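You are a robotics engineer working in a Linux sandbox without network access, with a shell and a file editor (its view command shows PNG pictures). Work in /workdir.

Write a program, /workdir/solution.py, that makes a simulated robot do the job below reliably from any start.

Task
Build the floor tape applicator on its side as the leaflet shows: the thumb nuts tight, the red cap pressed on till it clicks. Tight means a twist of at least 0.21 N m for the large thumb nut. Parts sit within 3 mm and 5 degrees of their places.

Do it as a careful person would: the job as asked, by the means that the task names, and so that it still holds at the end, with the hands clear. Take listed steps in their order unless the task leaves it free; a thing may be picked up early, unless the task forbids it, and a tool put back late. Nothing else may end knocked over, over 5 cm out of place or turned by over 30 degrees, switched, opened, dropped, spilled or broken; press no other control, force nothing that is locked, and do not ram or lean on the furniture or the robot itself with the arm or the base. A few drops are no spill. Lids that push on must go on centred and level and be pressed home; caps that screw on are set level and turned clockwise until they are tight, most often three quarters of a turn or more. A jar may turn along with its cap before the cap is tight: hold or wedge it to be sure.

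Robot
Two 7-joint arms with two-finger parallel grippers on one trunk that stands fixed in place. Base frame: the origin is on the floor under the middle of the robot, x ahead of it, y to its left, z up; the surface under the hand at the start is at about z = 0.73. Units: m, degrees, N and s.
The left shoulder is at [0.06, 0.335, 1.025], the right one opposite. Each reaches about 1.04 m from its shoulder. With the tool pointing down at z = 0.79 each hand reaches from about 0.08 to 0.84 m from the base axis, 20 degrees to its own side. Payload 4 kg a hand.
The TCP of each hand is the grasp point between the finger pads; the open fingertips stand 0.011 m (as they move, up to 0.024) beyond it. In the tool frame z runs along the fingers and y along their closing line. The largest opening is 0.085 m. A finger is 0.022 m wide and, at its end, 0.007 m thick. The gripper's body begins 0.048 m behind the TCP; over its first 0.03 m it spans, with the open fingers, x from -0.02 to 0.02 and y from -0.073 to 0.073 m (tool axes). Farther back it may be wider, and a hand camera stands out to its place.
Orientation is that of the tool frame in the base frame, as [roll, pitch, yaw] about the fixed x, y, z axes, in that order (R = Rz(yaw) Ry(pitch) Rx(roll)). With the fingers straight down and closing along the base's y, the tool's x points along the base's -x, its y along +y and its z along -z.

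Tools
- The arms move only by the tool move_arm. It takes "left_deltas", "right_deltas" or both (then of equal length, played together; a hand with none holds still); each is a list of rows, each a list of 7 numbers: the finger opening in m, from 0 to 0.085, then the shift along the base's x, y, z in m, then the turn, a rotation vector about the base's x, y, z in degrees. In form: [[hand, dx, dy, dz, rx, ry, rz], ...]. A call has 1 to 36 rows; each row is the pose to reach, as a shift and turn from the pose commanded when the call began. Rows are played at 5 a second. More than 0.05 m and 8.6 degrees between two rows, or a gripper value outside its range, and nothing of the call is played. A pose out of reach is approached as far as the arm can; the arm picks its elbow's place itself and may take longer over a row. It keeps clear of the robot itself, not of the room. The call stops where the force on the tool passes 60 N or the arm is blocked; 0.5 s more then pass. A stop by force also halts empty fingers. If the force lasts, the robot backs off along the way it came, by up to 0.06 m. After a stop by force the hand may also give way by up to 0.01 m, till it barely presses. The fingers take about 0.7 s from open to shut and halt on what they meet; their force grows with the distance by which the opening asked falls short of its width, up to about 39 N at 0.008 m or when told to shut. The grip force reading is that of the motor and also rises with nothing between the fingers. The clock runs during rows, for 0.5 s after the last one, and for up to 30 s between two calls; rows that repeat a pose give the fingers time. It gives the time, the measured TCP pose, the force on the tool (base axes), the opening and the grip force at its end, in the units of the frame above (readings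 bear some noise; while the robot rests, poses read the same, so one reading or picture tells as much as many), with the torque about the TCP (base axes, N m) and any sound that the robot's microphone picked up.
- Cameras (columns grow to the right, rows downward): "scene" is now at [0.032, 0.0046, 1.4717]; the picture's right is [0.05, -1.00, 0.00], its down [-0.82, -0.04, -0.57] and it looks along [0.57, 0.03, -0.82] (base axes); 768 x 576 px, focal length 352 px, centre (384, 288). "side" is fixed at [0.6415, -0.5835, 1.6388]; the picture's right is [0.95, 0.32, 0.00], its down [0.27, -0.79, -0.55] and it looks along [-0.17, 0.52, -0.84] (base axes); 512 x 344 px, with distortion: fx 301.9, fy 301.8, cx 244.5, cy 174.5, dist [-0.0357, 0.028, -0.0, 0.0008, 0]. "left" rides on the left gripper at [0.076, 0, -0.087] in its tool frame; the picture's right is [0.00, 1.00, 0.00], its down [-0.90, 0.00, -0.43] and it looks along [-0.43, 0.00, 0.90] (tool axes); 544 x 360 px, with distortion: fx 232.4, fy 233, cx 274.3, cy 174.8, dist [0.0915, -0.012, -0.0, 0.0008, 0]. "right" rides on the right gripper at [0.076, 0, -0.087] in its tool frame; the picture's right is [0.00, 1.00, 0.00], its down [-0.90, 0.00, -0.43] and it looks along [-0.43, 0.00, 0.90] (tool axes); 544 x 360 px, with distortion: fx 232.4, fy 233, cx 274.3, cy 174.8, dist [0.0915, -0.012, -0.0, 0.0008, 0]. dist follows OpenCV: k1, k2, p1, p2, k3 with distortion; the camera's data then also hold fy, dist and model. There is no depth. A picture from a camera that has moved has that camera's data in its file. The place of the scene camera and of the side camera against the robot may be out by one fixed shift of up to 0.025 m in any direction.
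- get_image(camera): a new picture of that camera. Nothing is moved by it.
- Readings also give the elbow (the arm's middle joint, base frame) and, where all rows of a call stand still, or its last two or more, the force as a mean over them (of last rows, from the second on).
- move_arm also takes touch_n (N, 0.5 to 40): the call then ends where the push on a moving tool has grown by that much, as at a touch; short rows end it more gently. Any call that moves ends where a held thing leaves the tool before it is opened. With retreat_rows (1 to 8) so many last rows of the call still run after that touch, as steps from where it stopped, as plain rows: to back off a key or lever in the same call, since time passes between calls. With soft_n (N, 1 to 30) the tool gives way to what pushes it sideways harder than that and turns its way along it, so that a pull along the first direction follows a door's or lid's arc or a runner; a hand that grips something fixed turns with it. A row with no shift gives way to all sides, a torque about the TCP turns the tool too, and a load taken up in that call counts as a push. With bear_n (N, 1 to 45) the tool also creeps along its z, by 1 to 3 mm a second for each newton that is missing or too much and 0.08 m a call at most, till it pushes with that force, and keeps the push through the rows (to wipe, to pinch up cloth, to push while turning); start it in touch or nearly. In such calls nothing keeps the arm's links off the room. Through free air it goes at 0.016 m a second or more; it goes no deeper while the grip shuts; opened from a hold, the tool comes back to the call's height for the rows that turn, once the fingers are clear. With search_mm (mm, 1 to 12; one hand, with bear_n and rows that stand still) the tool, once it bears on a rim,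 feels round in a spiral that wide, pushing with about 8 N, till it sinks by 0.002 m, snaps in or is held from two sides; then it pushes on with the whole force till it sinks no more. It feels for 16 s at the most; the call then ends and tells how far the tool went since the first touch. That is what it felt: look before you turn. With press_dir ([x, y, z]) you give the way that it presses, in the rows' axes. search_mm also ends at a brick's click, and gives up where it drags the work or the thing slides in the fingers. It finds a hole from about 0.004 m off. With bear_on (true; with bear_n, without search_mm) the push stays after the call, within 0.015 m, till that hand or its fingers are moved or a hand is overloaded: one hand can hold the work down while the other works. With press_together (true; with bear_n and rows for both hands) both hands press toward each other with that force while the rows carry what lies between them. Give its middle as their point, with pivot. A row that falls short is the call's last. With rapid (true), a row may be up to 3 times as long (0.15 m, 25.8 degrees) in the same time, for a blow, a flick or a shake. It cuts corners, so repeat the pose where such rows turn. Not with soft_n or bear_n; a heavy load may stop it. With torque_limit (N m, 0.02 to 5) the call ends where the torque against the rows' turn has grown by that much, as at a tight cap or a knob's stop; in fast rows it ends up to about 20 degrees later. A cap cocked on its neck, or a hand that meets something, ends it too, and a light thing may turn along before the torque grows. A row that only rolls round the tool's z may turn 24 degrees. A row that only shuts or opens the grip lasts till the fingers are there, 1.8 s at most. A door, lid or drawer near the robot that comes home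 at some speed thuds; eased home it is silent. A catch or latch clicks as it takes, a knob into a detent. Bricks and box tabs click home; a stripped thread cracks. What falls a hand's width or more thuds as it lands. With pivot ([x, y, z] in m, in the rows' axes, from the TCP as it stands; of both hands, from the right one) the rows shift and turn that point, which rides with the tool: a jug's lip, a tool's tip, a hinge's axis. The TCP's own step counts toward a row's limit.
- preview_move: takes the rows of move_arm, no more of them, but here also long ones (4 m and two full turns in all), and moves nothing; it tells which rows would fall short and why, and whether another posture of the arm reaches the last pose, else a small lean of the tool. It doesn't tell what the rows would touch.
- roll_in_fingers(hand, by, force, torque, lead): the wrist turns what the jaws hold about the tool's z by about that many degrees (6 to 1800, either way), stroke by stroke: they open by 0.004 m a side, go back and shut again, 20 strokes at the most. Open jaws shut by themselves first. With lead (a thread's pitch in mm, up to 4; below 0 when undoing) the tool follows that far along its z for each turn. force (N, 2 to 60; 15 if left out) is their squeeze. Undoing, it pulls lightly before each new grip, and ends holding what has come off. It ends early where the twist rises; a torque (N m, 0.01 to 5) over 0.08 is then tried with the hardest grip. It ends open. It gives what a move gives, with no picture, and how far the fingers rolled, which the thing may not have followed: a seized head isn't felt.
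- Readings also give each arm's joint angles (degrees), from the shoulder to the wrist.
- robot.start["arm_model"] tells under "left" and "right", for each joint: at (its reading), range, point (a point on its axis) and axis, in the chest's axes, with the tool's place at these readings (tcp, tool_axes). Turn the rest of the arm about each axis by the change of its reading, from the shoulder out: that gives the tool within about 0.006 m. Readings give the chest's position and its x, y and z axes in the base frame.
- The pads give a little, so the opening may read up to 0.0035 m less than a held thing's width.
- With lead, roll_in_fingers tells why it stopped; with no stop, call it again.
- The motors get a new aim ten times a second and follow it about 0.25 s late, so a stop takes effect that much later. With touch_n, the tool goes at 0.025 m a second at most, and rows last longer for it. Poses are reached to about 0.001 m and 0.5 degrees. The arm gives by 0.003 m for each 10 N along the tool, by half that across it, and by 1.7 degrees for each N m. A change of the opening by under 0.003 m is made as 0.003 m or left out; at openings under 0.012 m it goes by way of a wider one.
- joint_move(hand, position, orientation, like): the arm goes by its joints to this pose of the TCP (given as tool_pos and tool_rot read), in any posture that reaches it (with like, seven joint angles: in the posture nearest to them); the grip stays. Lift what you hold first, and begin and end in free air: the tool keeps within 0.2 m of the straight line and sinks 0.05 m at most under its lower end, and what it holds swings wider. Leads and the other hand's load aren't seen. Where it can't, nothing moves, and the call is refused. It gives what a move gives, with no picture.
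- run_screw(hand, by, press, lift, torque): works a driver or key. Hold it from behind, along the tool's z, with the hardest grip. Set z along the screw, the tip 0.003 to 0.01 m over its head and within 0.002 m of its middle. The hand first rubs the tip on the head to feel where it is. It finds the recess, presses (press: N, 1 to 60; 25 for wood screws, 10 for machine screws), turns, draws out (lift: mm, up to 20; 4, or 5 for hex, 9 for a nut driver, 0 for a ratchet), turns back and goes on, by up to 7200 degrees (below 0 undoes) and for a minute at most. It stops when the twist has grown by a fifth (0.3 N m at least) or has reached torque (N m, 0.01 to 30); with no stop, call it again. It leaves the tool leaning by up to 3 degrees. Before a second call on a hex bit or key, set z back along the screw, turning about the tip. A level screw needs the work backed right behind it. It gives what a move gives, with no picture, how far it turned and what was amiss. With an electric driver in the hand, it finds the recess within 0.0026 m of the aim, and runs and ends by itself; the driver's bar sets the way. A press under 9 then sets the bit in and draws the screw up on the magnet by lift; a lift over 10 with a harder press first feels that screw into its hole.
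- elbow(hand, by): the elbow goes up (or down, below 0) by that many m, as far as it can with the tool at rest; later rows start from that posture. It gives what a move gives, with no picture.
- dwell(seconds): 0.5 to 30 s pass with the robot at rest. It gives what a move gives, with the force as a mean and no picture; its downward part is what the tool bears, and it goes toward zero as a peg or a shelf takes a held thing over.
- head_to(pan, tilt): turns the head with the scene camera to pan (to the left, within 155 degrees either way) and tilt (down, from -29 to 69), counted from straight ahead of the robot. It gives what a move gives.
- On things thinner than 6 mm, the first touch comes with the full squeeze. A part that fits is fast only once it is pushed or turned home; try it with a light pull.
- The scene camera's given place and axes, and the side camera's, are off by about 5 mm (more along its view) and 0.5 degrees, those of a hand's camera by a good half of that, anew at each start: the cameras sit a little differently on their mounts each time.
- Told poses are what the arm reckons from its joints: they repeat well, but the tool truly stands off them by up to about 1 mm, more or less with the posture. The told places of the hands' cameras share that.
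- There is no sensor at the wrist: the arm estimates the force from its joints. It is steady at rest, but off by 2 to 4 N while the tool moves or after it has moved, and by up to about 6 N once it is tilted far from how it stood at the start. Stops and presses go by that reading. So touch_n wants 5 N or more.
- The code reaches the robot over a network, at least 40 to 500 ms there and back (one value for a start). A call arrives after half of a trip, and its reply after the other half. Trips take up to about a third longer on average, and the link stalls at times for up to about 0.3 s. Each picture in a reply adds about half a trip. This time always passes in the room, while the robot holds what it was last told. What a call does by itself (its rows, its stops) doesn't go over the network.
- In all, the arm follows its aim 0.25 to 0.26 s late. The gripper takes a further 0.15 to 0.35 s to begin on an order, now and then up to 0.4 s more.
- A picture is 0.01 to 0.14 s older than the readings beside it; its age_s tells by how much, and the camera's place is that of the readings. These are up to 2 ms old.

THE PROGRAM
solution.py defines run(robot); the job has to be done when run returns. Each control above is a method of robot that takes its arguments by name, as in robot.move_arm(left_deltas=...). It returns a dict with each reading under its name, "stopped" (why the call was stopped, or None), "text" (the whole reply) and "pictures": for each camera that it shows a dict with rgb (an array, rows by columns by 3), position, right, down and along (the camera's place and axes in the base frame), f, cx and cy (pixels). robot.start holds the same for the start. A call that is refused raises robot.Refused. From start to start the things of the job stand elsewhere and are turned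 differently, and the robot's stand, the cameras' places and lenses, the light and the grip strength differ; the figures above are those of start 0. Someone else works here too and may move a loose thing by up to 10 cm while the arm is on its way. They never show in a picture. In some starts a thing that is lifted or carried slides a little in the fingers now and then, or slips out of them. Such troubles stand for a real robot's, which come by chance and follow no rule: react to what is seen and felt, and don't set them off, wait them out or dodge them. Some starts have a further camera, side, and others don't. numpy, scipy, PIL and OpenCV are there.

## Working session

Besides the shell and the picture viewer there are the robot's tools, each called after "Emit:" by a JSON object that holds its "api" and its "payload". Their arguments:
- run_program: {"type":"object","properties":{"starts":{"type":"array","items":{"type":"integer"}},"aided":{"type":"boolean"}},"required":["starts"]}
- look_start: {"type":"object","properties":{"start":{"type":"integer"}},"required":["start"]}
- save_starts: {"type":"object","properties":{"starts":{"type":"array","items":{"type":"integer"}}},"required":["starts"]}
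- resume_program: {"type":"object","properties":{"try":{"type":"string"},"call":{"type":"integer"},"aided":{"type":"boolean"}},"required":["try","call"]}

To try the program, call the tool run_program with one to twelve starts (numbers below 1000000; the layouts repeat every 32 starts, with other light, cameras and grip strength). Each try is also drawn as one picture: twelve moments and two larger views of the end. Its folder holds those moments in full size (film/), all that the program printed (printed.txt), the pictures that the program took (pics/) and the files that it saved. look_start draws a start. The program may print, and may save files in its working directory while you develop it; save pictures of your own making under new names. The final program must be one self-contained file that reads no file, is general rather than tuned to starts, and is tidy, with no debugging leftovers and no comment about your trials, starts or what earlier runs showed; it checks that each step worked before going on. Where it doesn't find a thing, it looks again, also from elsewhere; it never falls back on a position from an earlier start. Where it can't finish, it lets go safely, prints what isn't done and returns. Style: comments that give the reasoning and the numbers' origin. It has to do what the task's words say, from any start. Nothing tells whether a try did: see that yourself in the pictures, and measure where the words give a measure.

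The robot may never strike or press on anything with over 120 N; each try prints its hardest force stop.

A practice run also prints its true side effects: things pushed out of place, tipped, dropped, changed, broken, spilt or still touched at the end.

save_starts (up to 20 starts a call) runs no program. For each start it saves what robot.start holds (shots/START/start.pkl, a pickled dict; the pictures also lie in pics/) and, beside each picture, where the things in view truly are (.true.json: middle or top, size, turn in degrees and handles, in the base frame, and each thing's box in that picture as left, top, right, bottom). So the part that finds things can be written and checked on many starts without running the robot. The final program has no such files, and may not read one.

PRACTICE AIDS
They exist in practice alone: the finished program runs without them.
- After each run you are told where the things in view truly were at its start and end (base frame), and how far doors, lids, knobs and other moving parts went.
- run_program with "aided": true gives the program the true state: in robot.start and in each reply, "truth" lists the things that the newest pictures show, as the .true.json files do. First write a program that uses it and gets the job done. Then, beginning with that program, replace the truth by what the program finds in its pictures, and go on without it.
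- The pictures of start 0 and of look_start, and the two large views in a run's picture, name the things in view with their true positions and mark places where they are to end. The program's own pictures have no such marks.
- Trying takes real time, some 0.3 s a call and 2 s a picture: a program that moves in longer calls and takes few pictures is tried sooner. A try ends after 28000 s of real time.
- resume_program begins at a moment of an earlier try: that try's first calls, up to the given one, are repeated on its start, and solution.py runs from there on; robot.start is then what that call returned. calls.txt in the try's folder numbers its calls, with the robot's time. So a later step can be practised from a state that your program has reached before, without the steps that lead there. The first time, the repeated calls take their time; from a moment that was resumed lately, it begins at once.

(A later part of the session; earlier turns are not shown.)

```bash
cd /workdir && cat src/a_head.py src/b_shapes.py src/c_arm.py
```

```text
"""Builds the floor tape applicator as its leaflet shows.

The hand cameras are calibrated on the base frame and survey the table. Each part is then found by fitting its shape to
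the pictures, gripped where the fingers have room, measured again in the fingers above its stud, felt onto the stud and
checked in a last picture. Lengths are in metres (tables in millimetres), angles in degrees, forces in newtons.
"""
from collections import namedtuple
from itertools import product

import cv2
import numpy as np
from scipy import ndimage
from scipy.optimize import least_squares
from scipy.spatial import cKDTree
from scipy.spatial.transform import Rotation

MM = 0.001
EYE = np.eye(3)
UP = EYE[2]
DOWN = np.diag([-1.0, 1.0, -1.0])  # tool axes with the fingers down and the camera toward the robot: yaw 0


class Trouble(Exception):
    """Something went otherwise than planned; the step is begun again from a fresh look."""


class Lost(Exception):
    """The job can't go on."""


def turn(vector):
    return Rotation.from_rotvec(vector, degrees=True).as_matrix()


def turn_vector(matrix):
    return Rotation.from_matrix(matrix).as_rotvec(degrees=True)


def spin(angle):
    return turn(angle * UP)


def length(v):
    return np.linalg.norm(v, axis=-1)


def unit(v):
    return v / np.maximum(length(v), 1e-12)[..., None]


def heading(v):
    return np.degrees(np.arctan2(v[1], v[0]))


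def angle_between(a, b):
    return np.degrees(np.arctan2(length(np.cross(a, b)), a @ b))


def swing(a, b):
    """The rotation vector of the shortest turn from direction a to direction b."""
    return unit(np.cross(a, b)) * angle_between(a, b)


def ramp(value, low, high):
    return np.clip((value - low) / (high - low), 0, 1)


def at_height(p, z):
    return np.array([p[0], p[1], z])


def grid(*axes):
    return np.stack(np.meshgrid(*axes, indexing="ij"), -1)


# ----------------------------------------------------------------------------------------------------------------------
# Shapes
# ----------------------------------------------------------------------------------------------------------------------

# A prism from z0 to z1 over all that lies within r of the line a-b: a cylinder if a = b, else a bar with round ends.
Solid = namedtuple("Solid", "colour r z0 z1 a b axes")


def solid(colour, r, z0, z1, a=(0, 0), b=None, axes=EYE):
    return Solid(colour, r * MM, z0 * MM, z1 * MM, np.array(a) * MM, np.array(a if b is None else b) * MM, axes)


def nearest_on(p, a, b):
    """The point of the line piece a-b that is nearest to p."""
    d = b - a
    return a + np.clip(((p - a) * d).sum(-1) / ((d * d).sum(-1) + 1e-12), 0, 1)[..., None] * d


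def inside(solids, points):
    found = np.zeros(points.shape[:-1], bool)
    for s in solids:
        q = points @ s.axes
        found |= (length(q[..., :2] - nearest_on(q[..., :2], s.a, s.b)) < s.r) & (q[..., 2] > s.z0) & (q[..., 2] < s.z1)
    return found


def outline(s, r, step):
    """Points round a solid's centre line at the distance r, with their outward normals."""
    count = int(np.clip(2 * np.pi * r / step, 12 if r > 0.003 else 6, 48))
    angles = np.arange(count) * 2 * np.pi / count
    normals = np.column_stack([np.cos(angles), np.sin(angles)])
    points = np.where((normals @ (s.b - s.a) > 0)[:, None], s.b, s.a) + r * normals
    along = np.linspace(s.a, s.b, int(length(s.b - s.a) / step) + 2)[1:-1]
    across = np.tile(unit(s.b - s.a)[::-1] * [1, -1], (len(along), 1))
    points = np.vstack([points, along + r * across, along - r * across])
    return np.pad(points, ((0, 0), (0, 1))), np.pad(np.vstack([normals, across, -across]), ((0, 0), (0, 1)))


class Shape:
    """A union of solids. A solid that lies within an earlier one marks a bore or a ring of another colour on its ends.

    skin: points on the surface with normals and colours. rims: points on the solids' end edges, with the normals of
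    the wall and of the end face that meet there and the wall's height.
    """

    def __init__(self, name, *solids, step=4.0):
        self.name, self.solids = name, solids
        step *= MM
        hair = 0.2 * MM
        skin, rims = [], []
        for i, s in enumerate(solids):
            others = solids[:i] + solids[i + 1:]
            points, normals = outline(s, s.r, step)
            layers = int((s.z1 - s.z0) / step) + 1
            patches = [(points + (s.z0 + (k + 0.5) * (s.z1 - s.z0) / layers) * UP, normals) for k in range(layers)]
            for z, side in ((s.z0, -UP), (s.z1, UP)):
                for r in np.arange(s.r - min(step, s.r) / 2, 0, -step * 0.8):
                    ring = outline(s, r, step)[0] + z * UP
                    patches.append((ring, np.tile(side, (len(ring), 1))))
                rim, wall, face = (points + z * UP) @ s.axes.T, normals @ s.axes.T, s.axes @ side
                beside = rim + hair * (wall - face)
                alike = [other for other in others if other.colour == s.colour]
                seen = ~inside(others, rim + hair * (face - wall)) & ~inside(alike, beside)
                rims.append(np.column_stack([rim, wall, np.tile(face, (len(rim), 1)),
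                                             ~inside(others, beside) * (s.z1 - s.z0), np.full(len(rim), i)])[seen])
            for points, normals in patches:
                points, normals = points @ s.axes.T, normals @ s.axes.T
                seen = ~inside(others, points + hair * normals) & ~inside(solids[i + 1:], points - hair * normals)
                skin.append(np.column_stack([points, normals, np.full(len(points), i)])[seen])
        self.skin, self.rims = np.vstack(skin), np.vstack(rims)
        self.colours = np.array([s.colour for s in solids])
        self.hulls = [np.vstack([outline(s, s.r + MM, 0.008)[0] + z * UP for z in (s.z0, s.z1)]) @ s.axes.T
                      for s in solids]
        low, high = self.rims[:, :3].min(0), self.rims[:, :3].max(0)
        self.middle, self.reach, self.height = (low + high) / 2, length(high - low) / 2, high[2]


class Body:
    """A shape at a place: p is the origin of its solids and R its axes."""

    def __init__(self, shape, p, R=EYE):
        self.shape, self.p, self.R = shape, np.array(p, float), R
        self.axis = R[:, 2]
        self.middle = self.p + R @ shape.middle

    def point(self, local):
        return self.p + np.asarray(local) @ self.R.T

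    def local(self, points):
        return (points - self.p) @ self.R

    def carry(self, body):
        """A body that is given in this one's axes, as it stands in the room."""
        return Body(body.shape, self.point(body.p), self.R @ body.R)

    def moved(self, shift, rotation=EYE, about=None):
        about = self.middle if about is None else about
        return Body(self.shape, about + shift + rotation @ (self.p - about), rotation @ self.R)

    def surface(self):
        return self.point(np.vstack([self.shape.skin[:, :3], self.shape.rims[:, :3]]))

    def lit(self, colour):
        """Which of the skin's points face up and have this colour."""
        skin = self.shape.skin
        return (skin[:, 3:6] @ self.R[2] > 0.5) & (self.shape.colours[skin[:, 6].astype(int)] == colour)

    def hides(self, points, eye, margin=-0.4 * MM):
        """Which points this body covers from the eye. It is taken a little thinner so as not to hide its own skin."""
        hidden = np.zeros(len(points), bool)
        near = length(nearest_on(self.middle, points, eye) - self.middle) < self.shape.reach + abs(margin)
        for s in self.shape.solids if near.any() else ():
            axes = self.R @ s.axes
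            start, way = (points[near] - self.p) @ axes, (eye - points[near]) @ axes
            t = (np.array([s.z0 - margin, s.z1 + margin]) - start[:, 2:]) / (way[:, 2:] + 1e-12)
            t0, t1 = np.clip(t.min(1), 0, 1), np.clip(t.max(1), 0, 1)
            q0, q1 = start[:, :2] + t0[:, None] * way[:, :2], start[:, :2] + t1[:, None] * way[:, :2]
            q = nearest_on(nearest_on((q0 + q1) / 2, s.a, s.b), q0, q1)
            hidden[near] |= (t1 > t0) & (length(q - nearest_on(q, s.a, s.b)) < s.r + margin)
        return hidden

    def edges(self, eye):
        """The edges that face the eye: points, directions, outward normals, the seen width of the wall beside a crease
        (infinite where the edge has none beside it) and the solid's number."""
        rims = self.shape.rims
        points, wall, face = self.point(rims[:, :3]), rims[:, 3:6] @ self.R.T, rims[:, 6:9] @ self.R.T
        sight = unit(eye - points)
        wall_seen, face_seen = (sight * wall).sum(1), (sight * face).sum(1)
        crease = (wall_seen > 0) & (face_seen > 0) & (rims[:, 9] > 0)
        outward = np.where((face_seen > 0)[:, None], wall, wall + face)
        width = np.where(crease, rims[:, 9] * wall_seen, np.inf)
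        shown = (face_seen > 0) | ((wall_seen > 0) & (rims[:, 9] > 0))
        rows = [np.column_stack([points, np.cross(wall, face), outward, width, rims[:, 10]])[shown]]
        for i, s in enumerate(self.shape.solids):
            axes = self.R @ s.axes
            heights = np.linspace(s.z0, s.z1, int((s.z1 - s.z0) / 0.004) + 2)[1:-1]
            for end in (s.a, s.b)[:1 + any(s.a != s.b)]:
                to_eye = ((eye - self.p) @ axes)[:2] - end
                spread = np.degrees(np.arccos(min(s.r / (length(to_eye) + 1e-9), 1)))
                for normal in (spin(heading(to_eye) + side * spread)[:, 0] for side in (-1, 1) if spread > 0):
                    line = self.p + (np.append(end, 0) + s.r * normal + heights[:, None] * UP) @ axes.T
                    details = np.tile([*axes[:, 2], *axes @ normal, np.inf, i], (len(line), 1))
                    rows.append(np.column_stack([line, details]))
        rows = np.vstack(rows)
        return rows[~self.hides(rows[:, :3], eye)]


# The kit's sizes, measured in calibrated close-ups. Each part's origin is on its bore's axis at its underside.
# Studs: place on the base frame and top above the mat. A takes the wheels, G the guide roller, P the pressure roller,
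# S the spool, H and the short pin L the handle. Both frames are bars of radius 14 mm from stud to stud.
STUDS = {"A": (0, 0, 112), "G": (105, -2.3, 97), "P": (180, -4, 112), "S": (95, 95, 106), "H": (-10, 100, 112),
         "L": (-32.6, 122.6, 31)}
BORE = 4.5


def bars(thickness, *pairs):
    return [solid("orange", 14.2, 0, thickness, STUDS[a][:2], STUDS[b][:2]) for a, b in pairs]


BASE = Shape("base frame", *bars(12, "AP", "PS", "SH", "HA", "HL"), step=5)
FRAME = Shape("side frame", *bars(8, "AP", "PS", "SH", "HA"), step=5)
STUD_SHAPES = {k: Shape("stud " + k, solid("steel", 4, 12, top, (u, v))) for k, (u, v, top) in STUDS.items()}
DISC = Shape("spool disc", solid("dark", 45, 0, 4), solid("dark", 10.5, 4, 20), solid("hole", BORE, 0, 20), step=5)
GUIDE = Shape("guide roller", solid("white", 11, 0, 74), solid("hole", BORE, 0, 74))
WHEEL = Shape("wheel", solid("dark", 29, 3, 13), solid("white", 21, 0, 16), solid(None, BORE, 0, 16))
TAPE = Shape("tape roll", solid("blue", 56, 0, 50), solid(None, 40.5, 0, 50), step=6)  # its card core's bore is 76 mm
SPACER = Shape("spacer", solid("steel", 9, 0, 42), solid("hole", BORE, 0, 42), step=3)
HUB = Shape("spool hub", solid("yellow", 37, 0, 30), solid("yellow", 45, 30, 34), solid("yellow", 11.3, 34, 49),
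            solid(None, BORE, 0, 49), step=5)
PRESSURE = Shape("pressure roller", solid("green", 25, 11, 63), solid("steel", 12, 0, 74), solid("hole", BORE, 0, 74))
WASHER = Shape("washer", solid("steel", 10.75, 0, 2), solid(None, 5, 0, 2), step=2.5)
NUT = Shape("thumb nut", solid("dark", 14.5, 2, 14), solid("brass", 6.2, 0, 14), solid(None, 4.05, 0, 14), step=2.5)
CAP = Shape("red cap", solid("red", 10, 0, 13.7), solid("hole", 4.2, 0, 12), step=2.5)
CAP_HEIGHT = 17  # with its low dome, which shows no edges
CAP_PROFILE = ((10, 0), (10, 13.7), (6, 16.2), (0, CAP_HEIGHT))  # radius and height
# The handle's x runs from its hole for H through its hole for L and on along the grip, which is 37 mm above the foot.
ALONG_X = np.array([[0.0, 0, 1], [1, 0, 0], [0, 1, 0]])
HANDLE = Shape("handle", solid("dark", 14, 0, 74, (0, 0), (32, 0)), solid("dark", 11, 44, 54, (0, 37), axes=ALONG_X),
               solid("dark", 16.3, 54, 157, (0, 37), axes=ALONG_X), solid("hole", BORE, 0, 74),
               solid("hole", BORE, 0, 74, (32, 0)))


# ----------------------------------------------------------------------------------------------------------------------
# The arms
# ----------------------------------------------------------------------------------------------------------------------

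FULL_OPEN = 0.085
UPPER_ARM, FOREARM, HAND = 0.4208, 0.3143, 0.3095  # shoulder to elbow to wrist to TCP, from the robot's arm model


def fingertip(opening):
    """How far the fingertips stand beyond the TCP: the fingers swing on 57 mm links, from 11 mm open to 24 mm shut."""
    return np.sqrt(0.05715 ** 2 - (opening / 2 - 0.0055) ** 2) - 0.0326


def gripper_boxes(opening):
    """The hand as boxes (lowest and highest corner) in tool axes, with y mirrored onto its positive side."""
    g, t = opening / 2 / MM, fingertip(opening) / MM
    return MM * np.array([
        [[-11, g, t - 37], [11, g + 7, t]],                    # pad
        [[-11, g, t - 42], [11, g + 13, t - 6]],               # finger
        [[-19.5, g, t - 45], [19.5, g + 23, t - 40]],          # knuckle
        [[-19.5, g, t - 56], [19.5, g + 31, t - 45]],
        [[-19.5, g * 0.6, t - 66], [19.5, min(g + 40, 73), t - 56]],
        [[-20, 0, -100], [20, 73, -48]],                       # palm and links
        [[-40, 0, -350], [40, 42, -95]],                       # body and wrist
        [[40, 0, -118], [100, 20, -82]],                       # camera
        [[38, 0, -175], [78, 46, -118]]])                      # its housing


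def clearance(points, p, R, opening):
    """The least distance between the hand and the points; below zero where one lies inside it."""
    q = (points - p) @ R
    q[:, 1] = abs(q[:, 1])
    boxes = gripper_boxes(opening)
    out = np.maximum(boxes[:, :1] - q, q - boxes[:, 1:])
    return (length(np.maximum(out, 0)) + np.minimum(out.max(-1), 0)).min(initial=1.0)


def yaw_and_lean(R):
    lean = swing(UP, -R[:, 2])
    return heading((turn(-lean) @ R @ DOWN)[:, 0]), lean


def tool_axes(yaw, pitch=0.0):
    """Fingers down at this yaw, then pitched about their closing line; a positive pitch lowers the camera."""
    return spin(yaw) @ DOWN @ turn([0, -pitch, 0])


class Arm:
    """One arm. p, R and opening are what it was last told; yaw counts on through whole turns like the last joint."""

    def __init__(self, robot, name):
        self.robot, self.name, self.side = robot, name, 1 if name == "left" else -1
        self.shoulder = np.array([0.06, 0.33 * self.side, 1.025])
        self.camera = Camera()
        self.reply, self.opening, self.yaw = robot.start, FULL_OPEN, 0.0
        self.assume(*self.measured())
        self.parked = False
        self.missed = []  # poses that it fell short of
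        self.clicks = 0  # how many of its calls a click was heard in

    def read(self, key):
        return np.array(self.reply[f"{self.name}_{key}"])

    def measured(self):
        return self.read("tool_pos"), Rotation.from_euler("xyz", self.read("tool_rot"), degrees=True).as_matrix()

    def assume(self, p, R):
        self.p, self.R = p, R
        self.yaw += (yaw_and_lean(R)[0] - self.yaw + 180) % 360 - 180

    def joints(self, p, R):
        """The joint angles for a pose with the elbow on top, and the distance from shoulder to wrist."""
        wrist = p - HAND * R[:, 2] - self.shoulder
        d = length(wrist)
        elbow = np.arccos(np.clip((d * d - UPPER_ARM ** 2 - FOREARM ** 2) / (2 * UPPER_ARM * FOREARM), -1, 1))
        lift = np.arccos(wrist[2] / d) - np.arctan2(FOREARM * np.sin(elbow), UPPER_ARM + FOREARM * np.cos(elbow))
        lift, elbow = np.degrees([lift, elbow])
        rest = (spin(heading(wrist)) @ turn([0, lift + elbow, 0])).T @ R @ np.diag([-1.0, -1.0, 1.0])
        q5, q6, q7 = heading(rest[:, 2]), angle_between(rest[:, 2], UP), heading(rest[2] * [-1, 1, 1])
        return np.array([-self.side * heading(wrist), lift, 0, elbow, self.side * q5, q6, self.side * q7]), d

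    def strain(self, p, R):
        """0 for an easy pose, 1 at the edge of what the arm does well: the stretched arm spans 0.735 m, the elbow
        stops at 145 degrees, the wrist at 117 and the last joint at 175."""
        q, d = self.joints(p, R)
        return max(0.0, (d - 0.67) / 0.05, (q[3] - 125) / 12, (q[5] - 95) / 15, (25 - q[5]) / 15,
                   (abs(q[4]) - 80) / 30, (abs(q[6]) - 115) / 35)

    def within_reach(self, p, R):
        """The pose, drawn toward the shoulder as far as the arm's length asks."""
        while self.joints(p, R)[1] > 0.70:
            p = p + 0.005 * unit(at_height(self.shoulder - p, 0))
        return p, R

    def middle_yaw(self, p):
        """The yaw at which the last joint is in the middle of its range: the camera faces away from the shoulder."""
        return heading(p - self.shoulder) + 180

    def call(self, tool, **arguments):
        try:
            self.reply = getattr(self.robot, tool)(**arguments)
        except self.robot.Refused as refusal:
            raise Trouble(f"{tool} was refused: {refusal}") from None
        self.clicks += any(word in line for line in self.reply["text"].splitlines() if line.startswith("heard")
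                           for word in ("click", "snap"))
        return self.reply["stopped"]

    def send(self, poses, pressing=False, **guards):
        """Plays (p, R) rows. Returns whether a touch or twist that the guards ask for ended them."""
        rows = [[float(x) for x in (self.opening, *(p - self.p), *turn_vector(R @ self.R.T))] for p, R in poses]
        stopped = self.call("move_arm", **{self.name + "_deltas": rows}, **guards)
        self.parked = False
        p, R = self.measured()
        # Readings scatter by 0.3 mm and 0.15 degrees, so the told pose is kept as long as they agree with it.
        off, askew = length(p - poses[-1][0]), length(turn_vector(R @ poses[-1][1].T))
        for pose in poses if not stopped else ():
            self.assume(*pose)
        if stopped or off > 0.0013 or askew > 0.9 or pressing or "bear_n" in guards:
            self.assume(p, R)
        if stopped:
            self.yaw = self.unwound(p, R)
        if stopped and (not guards or "left the tool" in stopped):
            raise Trouble(f"the {self.name} arm was stopped: {stopped}")
        if not stopped and not guards and not pressing and (off > 0.006 or askew > 3):
            self.missed.append(poses[-1])
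            raise Trouble(f"the {self.name} arm fell short by {off / MM:.0f} mm and {askew:.0f} degrees")
        return bool(stopped)

    def bear(self, poses, force, **more):
        """Plays rows while pushing straight down with this force. Returns the lowest place of the TCP.

        The arm yields by 0.75 mm for each newton, so its told pose ends far under the true one. It is drawn up till
        the hand follows, and the two agree again.
        """
        self.send(poses, bear_n=force, press_dir=[0, 0, -1], **more)
        low, rise = self.p, 0.0006 * max(self.read("wrist_force")[2], 4)
        for _ in range(8):
            self.send([(self.p + share * rise * UP, self.R) for share in (0.5, 1)], pressing=True)
            if self.p[2] > low[2] + 0.0012:
                break
            rise = 0.0025
        return low

    def unwound(self, p, R):
        """The yaw of a pose, counted within the last joint's range."""
        middle = self.middle_yaw(p)
        return middle + (yaw_and_lean(R)[0] - middle + 180) % 360 - 180

    def way(self, p, R, step=0.045):
        """Rows along the straight way to a pose, with a gentle start and end. A row may be 50 mm and 8.6 degrees."""
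        yaw, lean, lean0 = self.unwound(p, R), yaw_and_lean(R)[1], yaw_and_lean(self.R)[1]
        rows = max(length(p - self.p) / step, (abs(yaw - self.yaw) + length(lean - lean0)) / 7.6)
        count = int(np.ceil(rows)) + (2 if rows > 1 and step > 0.005 else 0)
        k = np.arange(max(count, 1))
        share = np.cumsum(np.minimum(np.minimum(k + 1, len(k) - k) / 3, 1) if step > 0.005 else np.ones(len(k)))
        return [(self.p + s * (p - self.p),
                 turn(lean0 + s * (lean - lean0)) @ tool_axes(self.yaw + s * (yaw - self.yaw)))
                for s in share / share[-1]]

    def go(self, p, R=None, opening=None, step=0.045, **guards):
        """Goes straight to a pose. Returns whether a guard ended the move."""
        self.opening = self.opening if opening is None else opening
        turning = R is not None and length(turn_vector(R @ self.R.T)) > 20
        rows = self.way(np.array(p, float), self.R if R is None else R, step)
        # The elbow sinks sideways as the hand turns, and a wall may stand beside it: long turns go in pieces.
        for piece in np.array_split(np.arange(len(rows)), -(-len(rows) // (15 if turning else 36))):
            if self.send([rows[i] for i in piece], **guards):
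                return True
            if turning:
                self.raise_elbow()
        return False

    def raise_elbow(self):
        """Puts the elbow back on top once it has swung far round, or stands out 70 mm past the shoulder."""
        swivel = self.read("joint angles")[2]
        if abs(swivel) > 45 or (swivel < -28 and self.side * self.read("elbow")[1] > 0.40):
            self.call("elbow", hand=self.name, by=0.3)
            self.assume(*self.measured())

    def grip(self, opening):
        """Opens or shuts the fingers and returns their gap."""
        self.opening = opening
        self.send([(self.p, self.R)] * 2)
        return float(self.read("finger_gap"))

    def look(self):
        picture = self.robot.get_image(camera=self.name)["pictures"][self.name]
        return View(picture, self.camera, (self.p, self.R, float(self.read("finger_gap"))))

    def rest_pose(self):
        """Drawn back in front of its own shoulder, clear of the other arm's work and of the head camera's view."""
        return np.array([0.30, 0.38 * self.side, 1.0]), tool_axes(90 * self.side)

    def unfold(self):
        """Goes to rest by the joints, into the posture with the elbow on top, whichever posture the arm is in."""
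        p, R = self.rest_pose()
        for goal in (p, p + [0.1, -0.08 * self.side, 0.05], at_height(self.p, 1.05)):
            try:
                self.call("joint_move", hand=self.name, position=goal.tolist(), like=self.joints(goal, R)[0].tolist(),
                          orientation=Rotation.from_matrix(R).as_euler("xyz", degrees=True).tolist())
            except Trouble:
                continue
            self.assume(*self.measured())
            self.yaw = self.unwound(self.p, self.R)
            if abs(self.read("joint angles") - self.joints(self.p, self.R)[0]).max() < 30:
                break
        self.go(p, R)
        self.parked = True
```

```bash
cd /workdir && cat src/d_view.py
```

```text
# ----------------------------------------------------------------------------------------------------------------------
# Pictures
# ----------------------------------------------------------------------------------------------------------------------

# Means and spreads of (log brightness, log red/green, log blue/green) less the mat's, from close-ups in varied light.
# Counted from the mat, they hold whatever the camera's exposure and colour cast.
COLOURS = {"mat": [(-0.1, 0, 0), (0.25, 0.02, 0.018)], "wood": [(0.2, 0.26, -0.32), (0.4, 0.04, 0.07)],
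           "orange": [(0, 0.68, -0.45), (0.5, 0.13, 0.22)], "red": [(-0.7, 1.2, -0.12), (0.6, 0.2, 0.13)],
           "yellow": [(0.1, 0.26, -1.0), (0.5, 0.07, 0.2)], "green": [(-0.6, -0.55, -0.45), (0.5, 0.13, 0.12)],
           "blue": [(-0.3, -0.35, 0.62), (0.6, 0.15, 0.15)], "white": [(0.7, 0.07, 0.01), (0.15, 0.03, 0.03)],
           "steel": [(0.4, 0.09, 0), (0.25, 0.035, 0.04)], "dark": [(-0.7, 0.07, 0.035), (0.5, 0.03, 0.035)],
           "brass": [(-0.3, 0.28, -0.7), (0.5, 0.1, 0.25)], "hole": [(-1.5, 0, 0), (0.25, 9, 9)]}


class Camera:
    """What is learnt about a camera: its mount's error (shift and turn in its own axes) and the mat's colour in it."""

    def __init__(self):
        self.mount, self.mat = np.zeros(6), None


class View:
    """A picture with its camera's place. For a hand camera, hand is the TCP's place and axes and the fingers' gap."""

    def __init__(self, picture, camera, hand=None):
        self.rgb, self.camera = np.asarray(picture["rgb"], np.float32), camera
        self.told_p = np.array(picture["position"], float)
        axes = np.column_stack([picture[key] for key in ("right", "down", "along")])
        self.told_R = Rotation.from_matrix(axes).as_matrix()
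        self.focal = np.array([picture["f"], picture.get("fy", picture["f"])])
        self.centre = np.array([picture["cx"], picture["cy"]], float)
        self.dist = np.array(picture.get("dist", np.zeros(5)), float)
        self.remount()
        log = np.log(cv2.GaussianBlur(self.rgb, (0, 0), 0.6) + 4)
        self.tint, self.colours = log @ np.float32([[1 / 3, 1, 0], [1 / 3, -1, -1], [1 / 3, 0, 1]]), {}
        # Where the picture shows the room, and not its own border or the hand that carries the camera.
        self.free = np.zeros(self.rgb.shape[:2], np.uint8)
        self.free[3:-3, 3:-3] = 255
        if hand:
            p, R, gap = hand
            for low, high in gripper_boxes(gap)[:6]:
                corners = grid(*np.linspace(low - MM, high + MM, 4).T).reshape(-1, 3)
                for mirror in ([1, 1, 1], [1, -1, 1]):
                    self.blank(self.free, p + (corners * mirror) @ R.T)

    def remount(self):
        self.p = self.told_p + self.told_R @ self.camera.mount[:3]
        self.R = self.told_R @ Rotation.from_rotvec(self.camera.mount[3:]).as_matrix()

    def project(self, points):
        q = (points - self.p) @ self.R
        x, y = np.moveaxis(q[..., :2] / np.maximum(q[..., 2:], 1e-3), -1, 0)
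        k1, k2, p1, p2, k3 = self.dist
        r2 = np.minimum(x * x + y * y, 3.0)  # beyond the picture's corners the polynomial would fold back
        k = 1 + r2 * (k1 + r2 * (k2 + r2 * k3))
        x, y = np.clip(x, -9, 9), np.clip(y, -9, 9)
        return self.centre + self.focal * np.stack([x * k + 2 * p1 * x * y + p2 * (r2 + 2 * x * x),
                                                    y * k + 2 * p2 * x * y + p1 * (r2 + 2 * y * y)], -1)

    def blank(self, image, points):
        """Clears the image within the convex outline of the points."""
        cv2.fillConvexPoly(image, cv2.convexHull(np.round(self.project(points)).astype(np.int32)), 0)

    def pixel_size(self, point):
        return max((point - self.p) @ self.R[:, 2], 0.02) / self.focal[0]

    def colour(self, name):
        """A grey image: how much more each pixel looks like this colour than like the mat, the table, the frames or
        none of them."""
        if self.camera.mat is None:
            # Till the mat is known only the frames can be told: their red is twice their green, the table's 1.3 times.
            return np.uint8(255 * ramp(self.tint[..., 1], 0.35, 0.55))
        if name not in self.colours:
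            tint = np.maximum(self.tint - self.camera.mat, np.float32([-1.5, -9, -1.2]))  # below that it is all grain
            far = {key: length((tint - np.float32(COLOURS[key][0])) / np.float32(COLOURS[key][1]))
                   for key in {name, "mat", "wood", "orange"}}
            own = far.pop(name)
            self.colours[name] = np.uint8(255 * ramp(np.minimum(np.min(list(far.values()), 0), 3.5) - own, -0.5, 1))
            if name == "dark":  # black sides take on the tint of what is near them
                self.colours[name] = np.maximum(self.colours[name], self.colour("hole"))
        return self.colours[name]

    def unexplained(self, bodies, sought=None):
        """The free part of the picture without what these bodies cover.

        A part that is sought may lie on them. Then only what stands above its middle, or looks like it, is left out.
        """
        mask = self.free.copy()
        alike = set(sought.shape.colours) if sought else set()
        alike |= {"steel", "white"} if alike & {"steel", "white"} else set()
        for body in bodies:
            size = body.shape.reach / self.pixel_size(body.middle)
            if length(self.project(body.middle) - self.centre) > self.centre[0] * 1.3 + size:
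                continue
            for colour, hull in zip(body.shape.colours, body.shape.hulls):
                level = sought.middle[2] if sought and colour not in alike - {None} else 0.0
                points = body.point(hull)
                if points[:, 2].max() > level:
                    self.blank(mask, np.maximum(points, [-np.inf, -np.inf, level]))
        return mask


def sample(image, uv, how=cv2.INTER_LINEAR):
    """The image's values at an array of pixel places, with bytes counted from 0 to 1; 0 outside it."""
    flat = uv.reshape(-1, 2).astype(np.float32)
    padded = np.vstack([flat, np.zeros((-len(flat) % 512 + 512, 2), np.float32)]).reshape(-1, 512, 2)
    values = cv2.remap(image, padded, None, how).reshape(-1, *image.shape[2:])[:len(flat)]
    return values.reshape(uv.shape[:-1] + image.shape[2:]) / np.float32(255 if image.dtype == np.uint8 else 1)


def match_edges(view, body, reach, others=()):
    """Looks for the strongest edge within so many pixels across each edge of the body that the view should show.

    Returns a row for each point that was looked for: the point, the pixel found for it (or NaN) and the edge's normal.
    """
    rows = body.edges(view.p)
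    # A crease too near the outline would be mistaken for it.
    rows = rows[rows[:, 9] > (reach + 1.5) * view.pixel_size(body.middle)]
    plate = body.shape in (BASE, FRAME)
    if plate:
        # A plate's upper outline is sharp, while shadow blurs its foot.
        rows = rows[np.isinf(rows[:, 9]) & ((rows[:, :3] - body.middle) @ body.axis > 0.49 * body.shape.height)]
    for other in others:
        # Others are taken a little thicker, to keep off their edges, but not so that they hide what lies on them.
        ahead = rows[:, :3] + 0.004 * unit(view.p - rows[:, :3])
        rows = rows[~other.hides(ahead, view.p, 1.2 * MM)]
    uv = view.project(rows[:, :3])
    normal = unit(view.project(rows[:, :3] + 1e-4 * rows[:, 3:6]) - uv)[:, ::-1] * [1, -1]
    normal *= np.sign(((view.project(rows[:, :3] + 1e-4 * rows[:, 6:9]) - uv) * normal).sum(1))[:, None]
    shown = sample(view.free, uv[:, None] + np.array([-1.5, 1.5])[:, None] * normal[:, None], cv2.INTER_NEAREST).all(1)
    rows, uv, normal = rows[shown], uv[shown], normal[shown]
    if not len(rows):
        return np.zeros((0, 7))
    steps = np.arange(-reach - 2.5, reach + 2.6, 0.25)
    across = uv[:, None] + steps[:, None] * normal[:, None]
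    # In grey levels a pixel, from four samples a pixel.
    slope = 4 * ndimage.gaussian_filter1d(sample(view.rgb, across, cv2.INTER_CUBIC), 2.5, axis=1, order=1)
    strength = slope @ [-1, 0.5, 0.5] / 2.5 if plate else length(slope)  # outward from a plate the red falls
    # Shadows make strong edges too. A true outline has the solid's colour inside it only, a true crease the lit face.
    credit = np.ones(strength.shape)
    for i, s in enumerate(body.shape.solids if not plate else ()):
        if s.colour:
            own = sample(view.colour(s.colour), across[rows[:, 10] == i])
            credit[rows[:, 10] == i] = 0.3 + np.maximum(np.roll(own, 6, 1) - np.roll(own, -6, 1), 0)
    crease = np.isfinite(rows[:, 9]) & (np.cross(rows[:, 6:9], rows[:, 3:6])[:, 2] ** 2 > 0.5)
    credit[crease] = 0.3 + (slope[crease].sum(2) < 0)
    peaks = (strength >= np.roll(strength, 1, 1)) & (strength >= np.roll(strength, -1, 1))
    best = 10 + (peaks * strength * credit)[:, 10:-10].argmax(1)
    before, peak, after = (strength[np.arange(len(best)), best + i] for i in (-1, 0, 1))
    found = (peak > 4) & (peak >= before) & (peak >= after)  # the grain makes slopes of 1 to 3
    offset = steps[best] + 0.125 * (before - after) / np.minimum(before - 2 * peak + after, -1e-6)
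    return np.column_stack([rows[:, :3], uv + np.where(found, offset, np.nan)[:, None] * normal, normal])


def edge_errors(views, bodies, reach, others=()):
    """Matches the edges of bodies that move as one. Returns a function that gives the errors in pixels for any place of
    the first body, and the number of points looked for."""
    matches = [np.vstack([match_edges(view, body, reach, [o for o in (*bodies, *others) if o is not body])
                          for body in bodies]) for view in views]
    wanted = sum(map(len, matches))
    matches = [rows[np.isfinite(rows[:, 3])] for rows in matches]

    def errors(moved):
        return np.concatenate([
            ((view.project(moved.point(bodies[0].local(rows[:, :3]))) - rows[:, 3:5]) * rows[:, 5:]).sum(1)
            for view, rows in zip(views, matches)])

    return errors, wanted


def fit(views, body, slack, reaches=(4, 2.5, 1.5), others=(), axes=EYE, about=None, riders=()):
    """Moves a body, with the riders that are given in its own axes, until their edges lie on those in the views.

    slack: how far it may be expected to shift along (mm) and turn about (degrees) the given axes; 0 holds it fixed.
    Returns the body and the share of the edge points that lie within 0.7 px of an edge in the picture.
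    """
    slack = np.array(slack, float)
    loose = slack > 0
    prior = 1 / slack[loose] ** 2

    def place(x):
        change = np.zeros(6)
        change[loose] = x
        return body.moved(axes @ change[:3] * MM, turn(axes @ change[3:]), about)

    x = np.zeros(loose.sum())
    for reach in reaches:
        errors_at, wanted = edge_errors(views, [place(x), *map(place(x).carry, riders)], reach, others)
        for _ in range(3):
            # Gauss-Newton steps with Cauchy weights, so that stray edges count little.
            errors = errors_at(place(x))
            slopes = np.column_stack([(errors_at(place(x + d)) - errors) / 0.05 for d in 0.05 * np.eye(len(x))])
            weights = 1 / (1 + (errors / (0.3 * reach)) ** 2)
            x = x - np.linalg.solve(slopes.T @ (weights[:, None] * slopes) + np.diag(prior),
                                    slopes.T @ (weights * errors) + prior * x)
    return place(x), (abs(errors) < 0.7).sum() / max(wanted, 20)


def overhead(views, colour, cells, others=(), sought=None):
    """A colour's mean over the views at a grid of points, nearer views counting more; 0 where none sees the point."""
    total, weight = 0.0, 0.01
    for view in views:
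        uv = view.project(cells)
        seen = sample(view.unexplained(others, sought), uv, cv2.INTER_NEAREST) / length(cells - view.p) ** 3
        total, weight = total + seen * sample(view.colour(colour), uv), weight + seen
    return (total / weight).astype(np.float32)


CELL = 0.002  # of overhead images: two pixels of a hand camera from a quarter of a metre


def cells_round(p, reach):
    """A level grid round a point, reaching so far along x and y."""
    return grid(*(np.arange(c - r, c + r, CELL) for c, r in zip(p, np.broadcast_to(reach, 2))), [p[2]])[:, :, 0]


def match_plan(image, cells, model, colour, yaws, count=1):
    """Slides and turns a body, as it looks from above in this colour, over an overhead image of that colour.

    Returns the best places as (body, score): the image's mean where the body has the colour less its mean round that.
    """
    points = model.point(model.shape.skin[:, :3])[model.lit(colour)] - model.middle
    half = int(model.shape.reach / CELL) + 6
    best, best_yaw = np.full(image.shape, -1.0), np.zeros(image.shape)
    for yaw in yaws:
        plan = np.zeros((2 * half + 1,) * 2, bool)
        plan[tuple(np.round(half + (points @ spin(yaw).T)[:, :2] / CELL).astype(int).T)] = True
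        plan = ndimage.binary_closing(plan, np.ones((3, 3)), 1 + (model.shape.reach > 0.03))
        band = ndimage.binary_dilation(plan, iterations=4) & ~plan
        score = cv2.filter2D(image, -1, plan / plan.sum() - band / band.sum(), borderType=cv2.BORDER_CONSTANT)
        best_yaw[score > best] = yaw
        best = np.maximum(best, score)
    best[best < ndimage.maximum_filter(best, 9)] = 0
    return [(model.moved(at_height(cells.reshape(-1, 3)[i] - model.middle, 0), spin(best_yaw.flat[i])), best.flat[i])
            for i in np.argsort(-best, None)[:count]]


def calibrate(camera, views, base):
    """Fits the camera's mount and the base frame's place together to the frame's outline in all the views."""
    def place(x):
        camera.mount = np.append(x[4:7] * MM, np.radians(x[7:]))
        for view in views:
            view.remount()
        return base.moved(x[:3] * MM, spin(x[3]))

    x = np.zeros(10)
    for reach in (12, 8, 5, 3, 2, 2):
        errors_at, wanted = edge_errors(views, [place(x)], reach)
        result = least_squares(lambda x: np.append(errors_at(place(x)), x / 50), x, loss="soft_l1", f_scale=0.4)
        x = result.x
    return place(x), (abs(result.fun) < 0.7).sum() / max(wanted, 100)


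def likeness(views, masks, body, shifts=np.zeros((1, 3))):
    """For each shift of the body, how well the views' colours agree with it, from 0 to 1: the share of its skin that
    shows its colour, less the share of a band round its outline that does so too."""
    skin = body.shape.skin[::1 + len(body.shape.skin) // 500]
    points, normals = body.point(skin[:, :3]), skin[:, 3:6] @ body.R.T
    colours = body.shape.colours[skin[:, 6].astype(int)]
    # Steel and white plastic show their colour only where they face the lamps; elsewhere they take the mat's.
    telling = colours.astype(bool) & (~np.isin(colours, ("steel", "white")) | (normals[:, 2] > 0.6))
    sums = {"band": np.zeros((2, len(shifts)))}

    def add(key, view, mask, points, weights, image):
        uv = view.project(points + shifts[:, None])
        weights = weights * sample(mask, uv, cv2.INTER_NEAREST) / (view.pixel_size(body.middle) / MM) ** 2
        sums[key] = sums.get(key, 0) + np.array([(weights * sample(image, uv)).sum(1), weights.sum(1)])

    for view, mask in zip(views, masks):
        facing = (unit(view.p - points) * normals).sum(1)
        shown = telling & (facing > 0.3) & ~body.hides(points, view.p)
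        for colour in set(colours[shown]):
            pick = shown & (colours == colour)
            add(colour, view, mask, points[pick], facing[pick], view.colour(colour))
        edges = body.edges(view.p)[::2]
        sight = unit(edges[:, :3] - view.p)
        outward = unit(edges[:, 6:9] - sight * (edges[:, 6:9] * sight).sum(1, keepdims=True))
        band = edges[:, :3] + (2 * view.pixel_size(body.middle) + 1.5 * MM) * outward
        add("band", view, mask, band[~body.hides(band + 0.3 * unit(band - view.p), view.p, MM)], 1.0,
            view.colour(body.shape.solids[0].colour))
    band = sums.pop("band")
    # The root lets a small telling patch, such as a bore, count beside a large one; the 0.3 asks for some evidence.
    weights = [np.sqrt(seen) for _, seen in sums.values()]
    shares = [good / (seen + 1e-9) for good, seen in sums.values()]
    return sum(w * s for w, s in zip(weights, shares)) / (sum(weights) + 0.3) - band[0] / (band[1] + 1)


def cap_as_seen(cap, views, others):
    """The cap in the turn that best explains its outline and its hole.

    It is about as tall as it is wide, so a fit of its edges would settle for any turn that it began with.
    """
    circle = np.array([spin(angle)[:, 0] for angle in range(0, 360, 15)])
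    skin = np.vstack([(radius * circle + height * UP) * MM for radius, height in CAP_PROFILE])
    ways = [cap.R, cap.R @ turn([180, 0, 0]), EYE, turn([180, 0, 0]), *(turn(90 * way) for way in circle)]
    trials = [cap.moved(0, R @ cap.R.T) for R in ways]
    plain = np.column_stack([circle[:, :2], np.ones(len(circle))])  # what a shift and a blur do to an outline
    scores = np.zeros(len(trials))
    for view in views:
        size = view.pixel_size(cap.middle)
        uv = view.project(cap.middle) + grid(*[np.linspace(-0.02, 0.02, 101) / size] * 2)
        # Red and blue over green add up to 1.1 on the cap, 0.6 in its highlights and under 0.3 on all else.
        redness = (sample(view.tint, uv) - view.camera.mat)[..., 1:].sum(-1)
        patches = ndimage.label(ndimage.binary_opening(redness > 0.45, iterations=2))[0]
        red = uv[patches == 1 + np.bincount(patches.ravel(), minlength=2)[1:].argmax()]
        whole = len(red) and sample(view.unexplained(others, cap), view.project(cap.point(skin))).mean() > 0.9
        for i, trial in enumerate(trials):
            score = 0.0
            if whole:
                # A convex outline is told by how far it reaches in each direction.
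                miss = (red @ circle[:, :2].T).max(0) - (view.project(trial.point(skin)) @ circle[:, :2].T).max(0)
                score -= (miss - plain @ np.linalg.pinv(plain) @ miss).std() * size / MM
            # The hole is at most half as bright as the ring round it, while the dome is brightest in its middle.
            facing = trial.axis @ unit(view.p - trial.middle)
            inner, outer = (view.project(trial.point((facing > 0) * CAP.height * UP + radius * circle))
                            for radius in (0.0025, 0.007))
            if abs(facing) > 0.2 and sample(view.free, outer, cv2.INTER_NEAREST).all():
                darker = (sample(view.tint, outer) - sample(view.tint, inner))[:, 0].mean()
                score -= 2 * facing * np.clip(darker - 0.2, -0.2 * (facing < 0), 0.3)
            scores[i] += score / size
    return trials[scores.argmax()]
```

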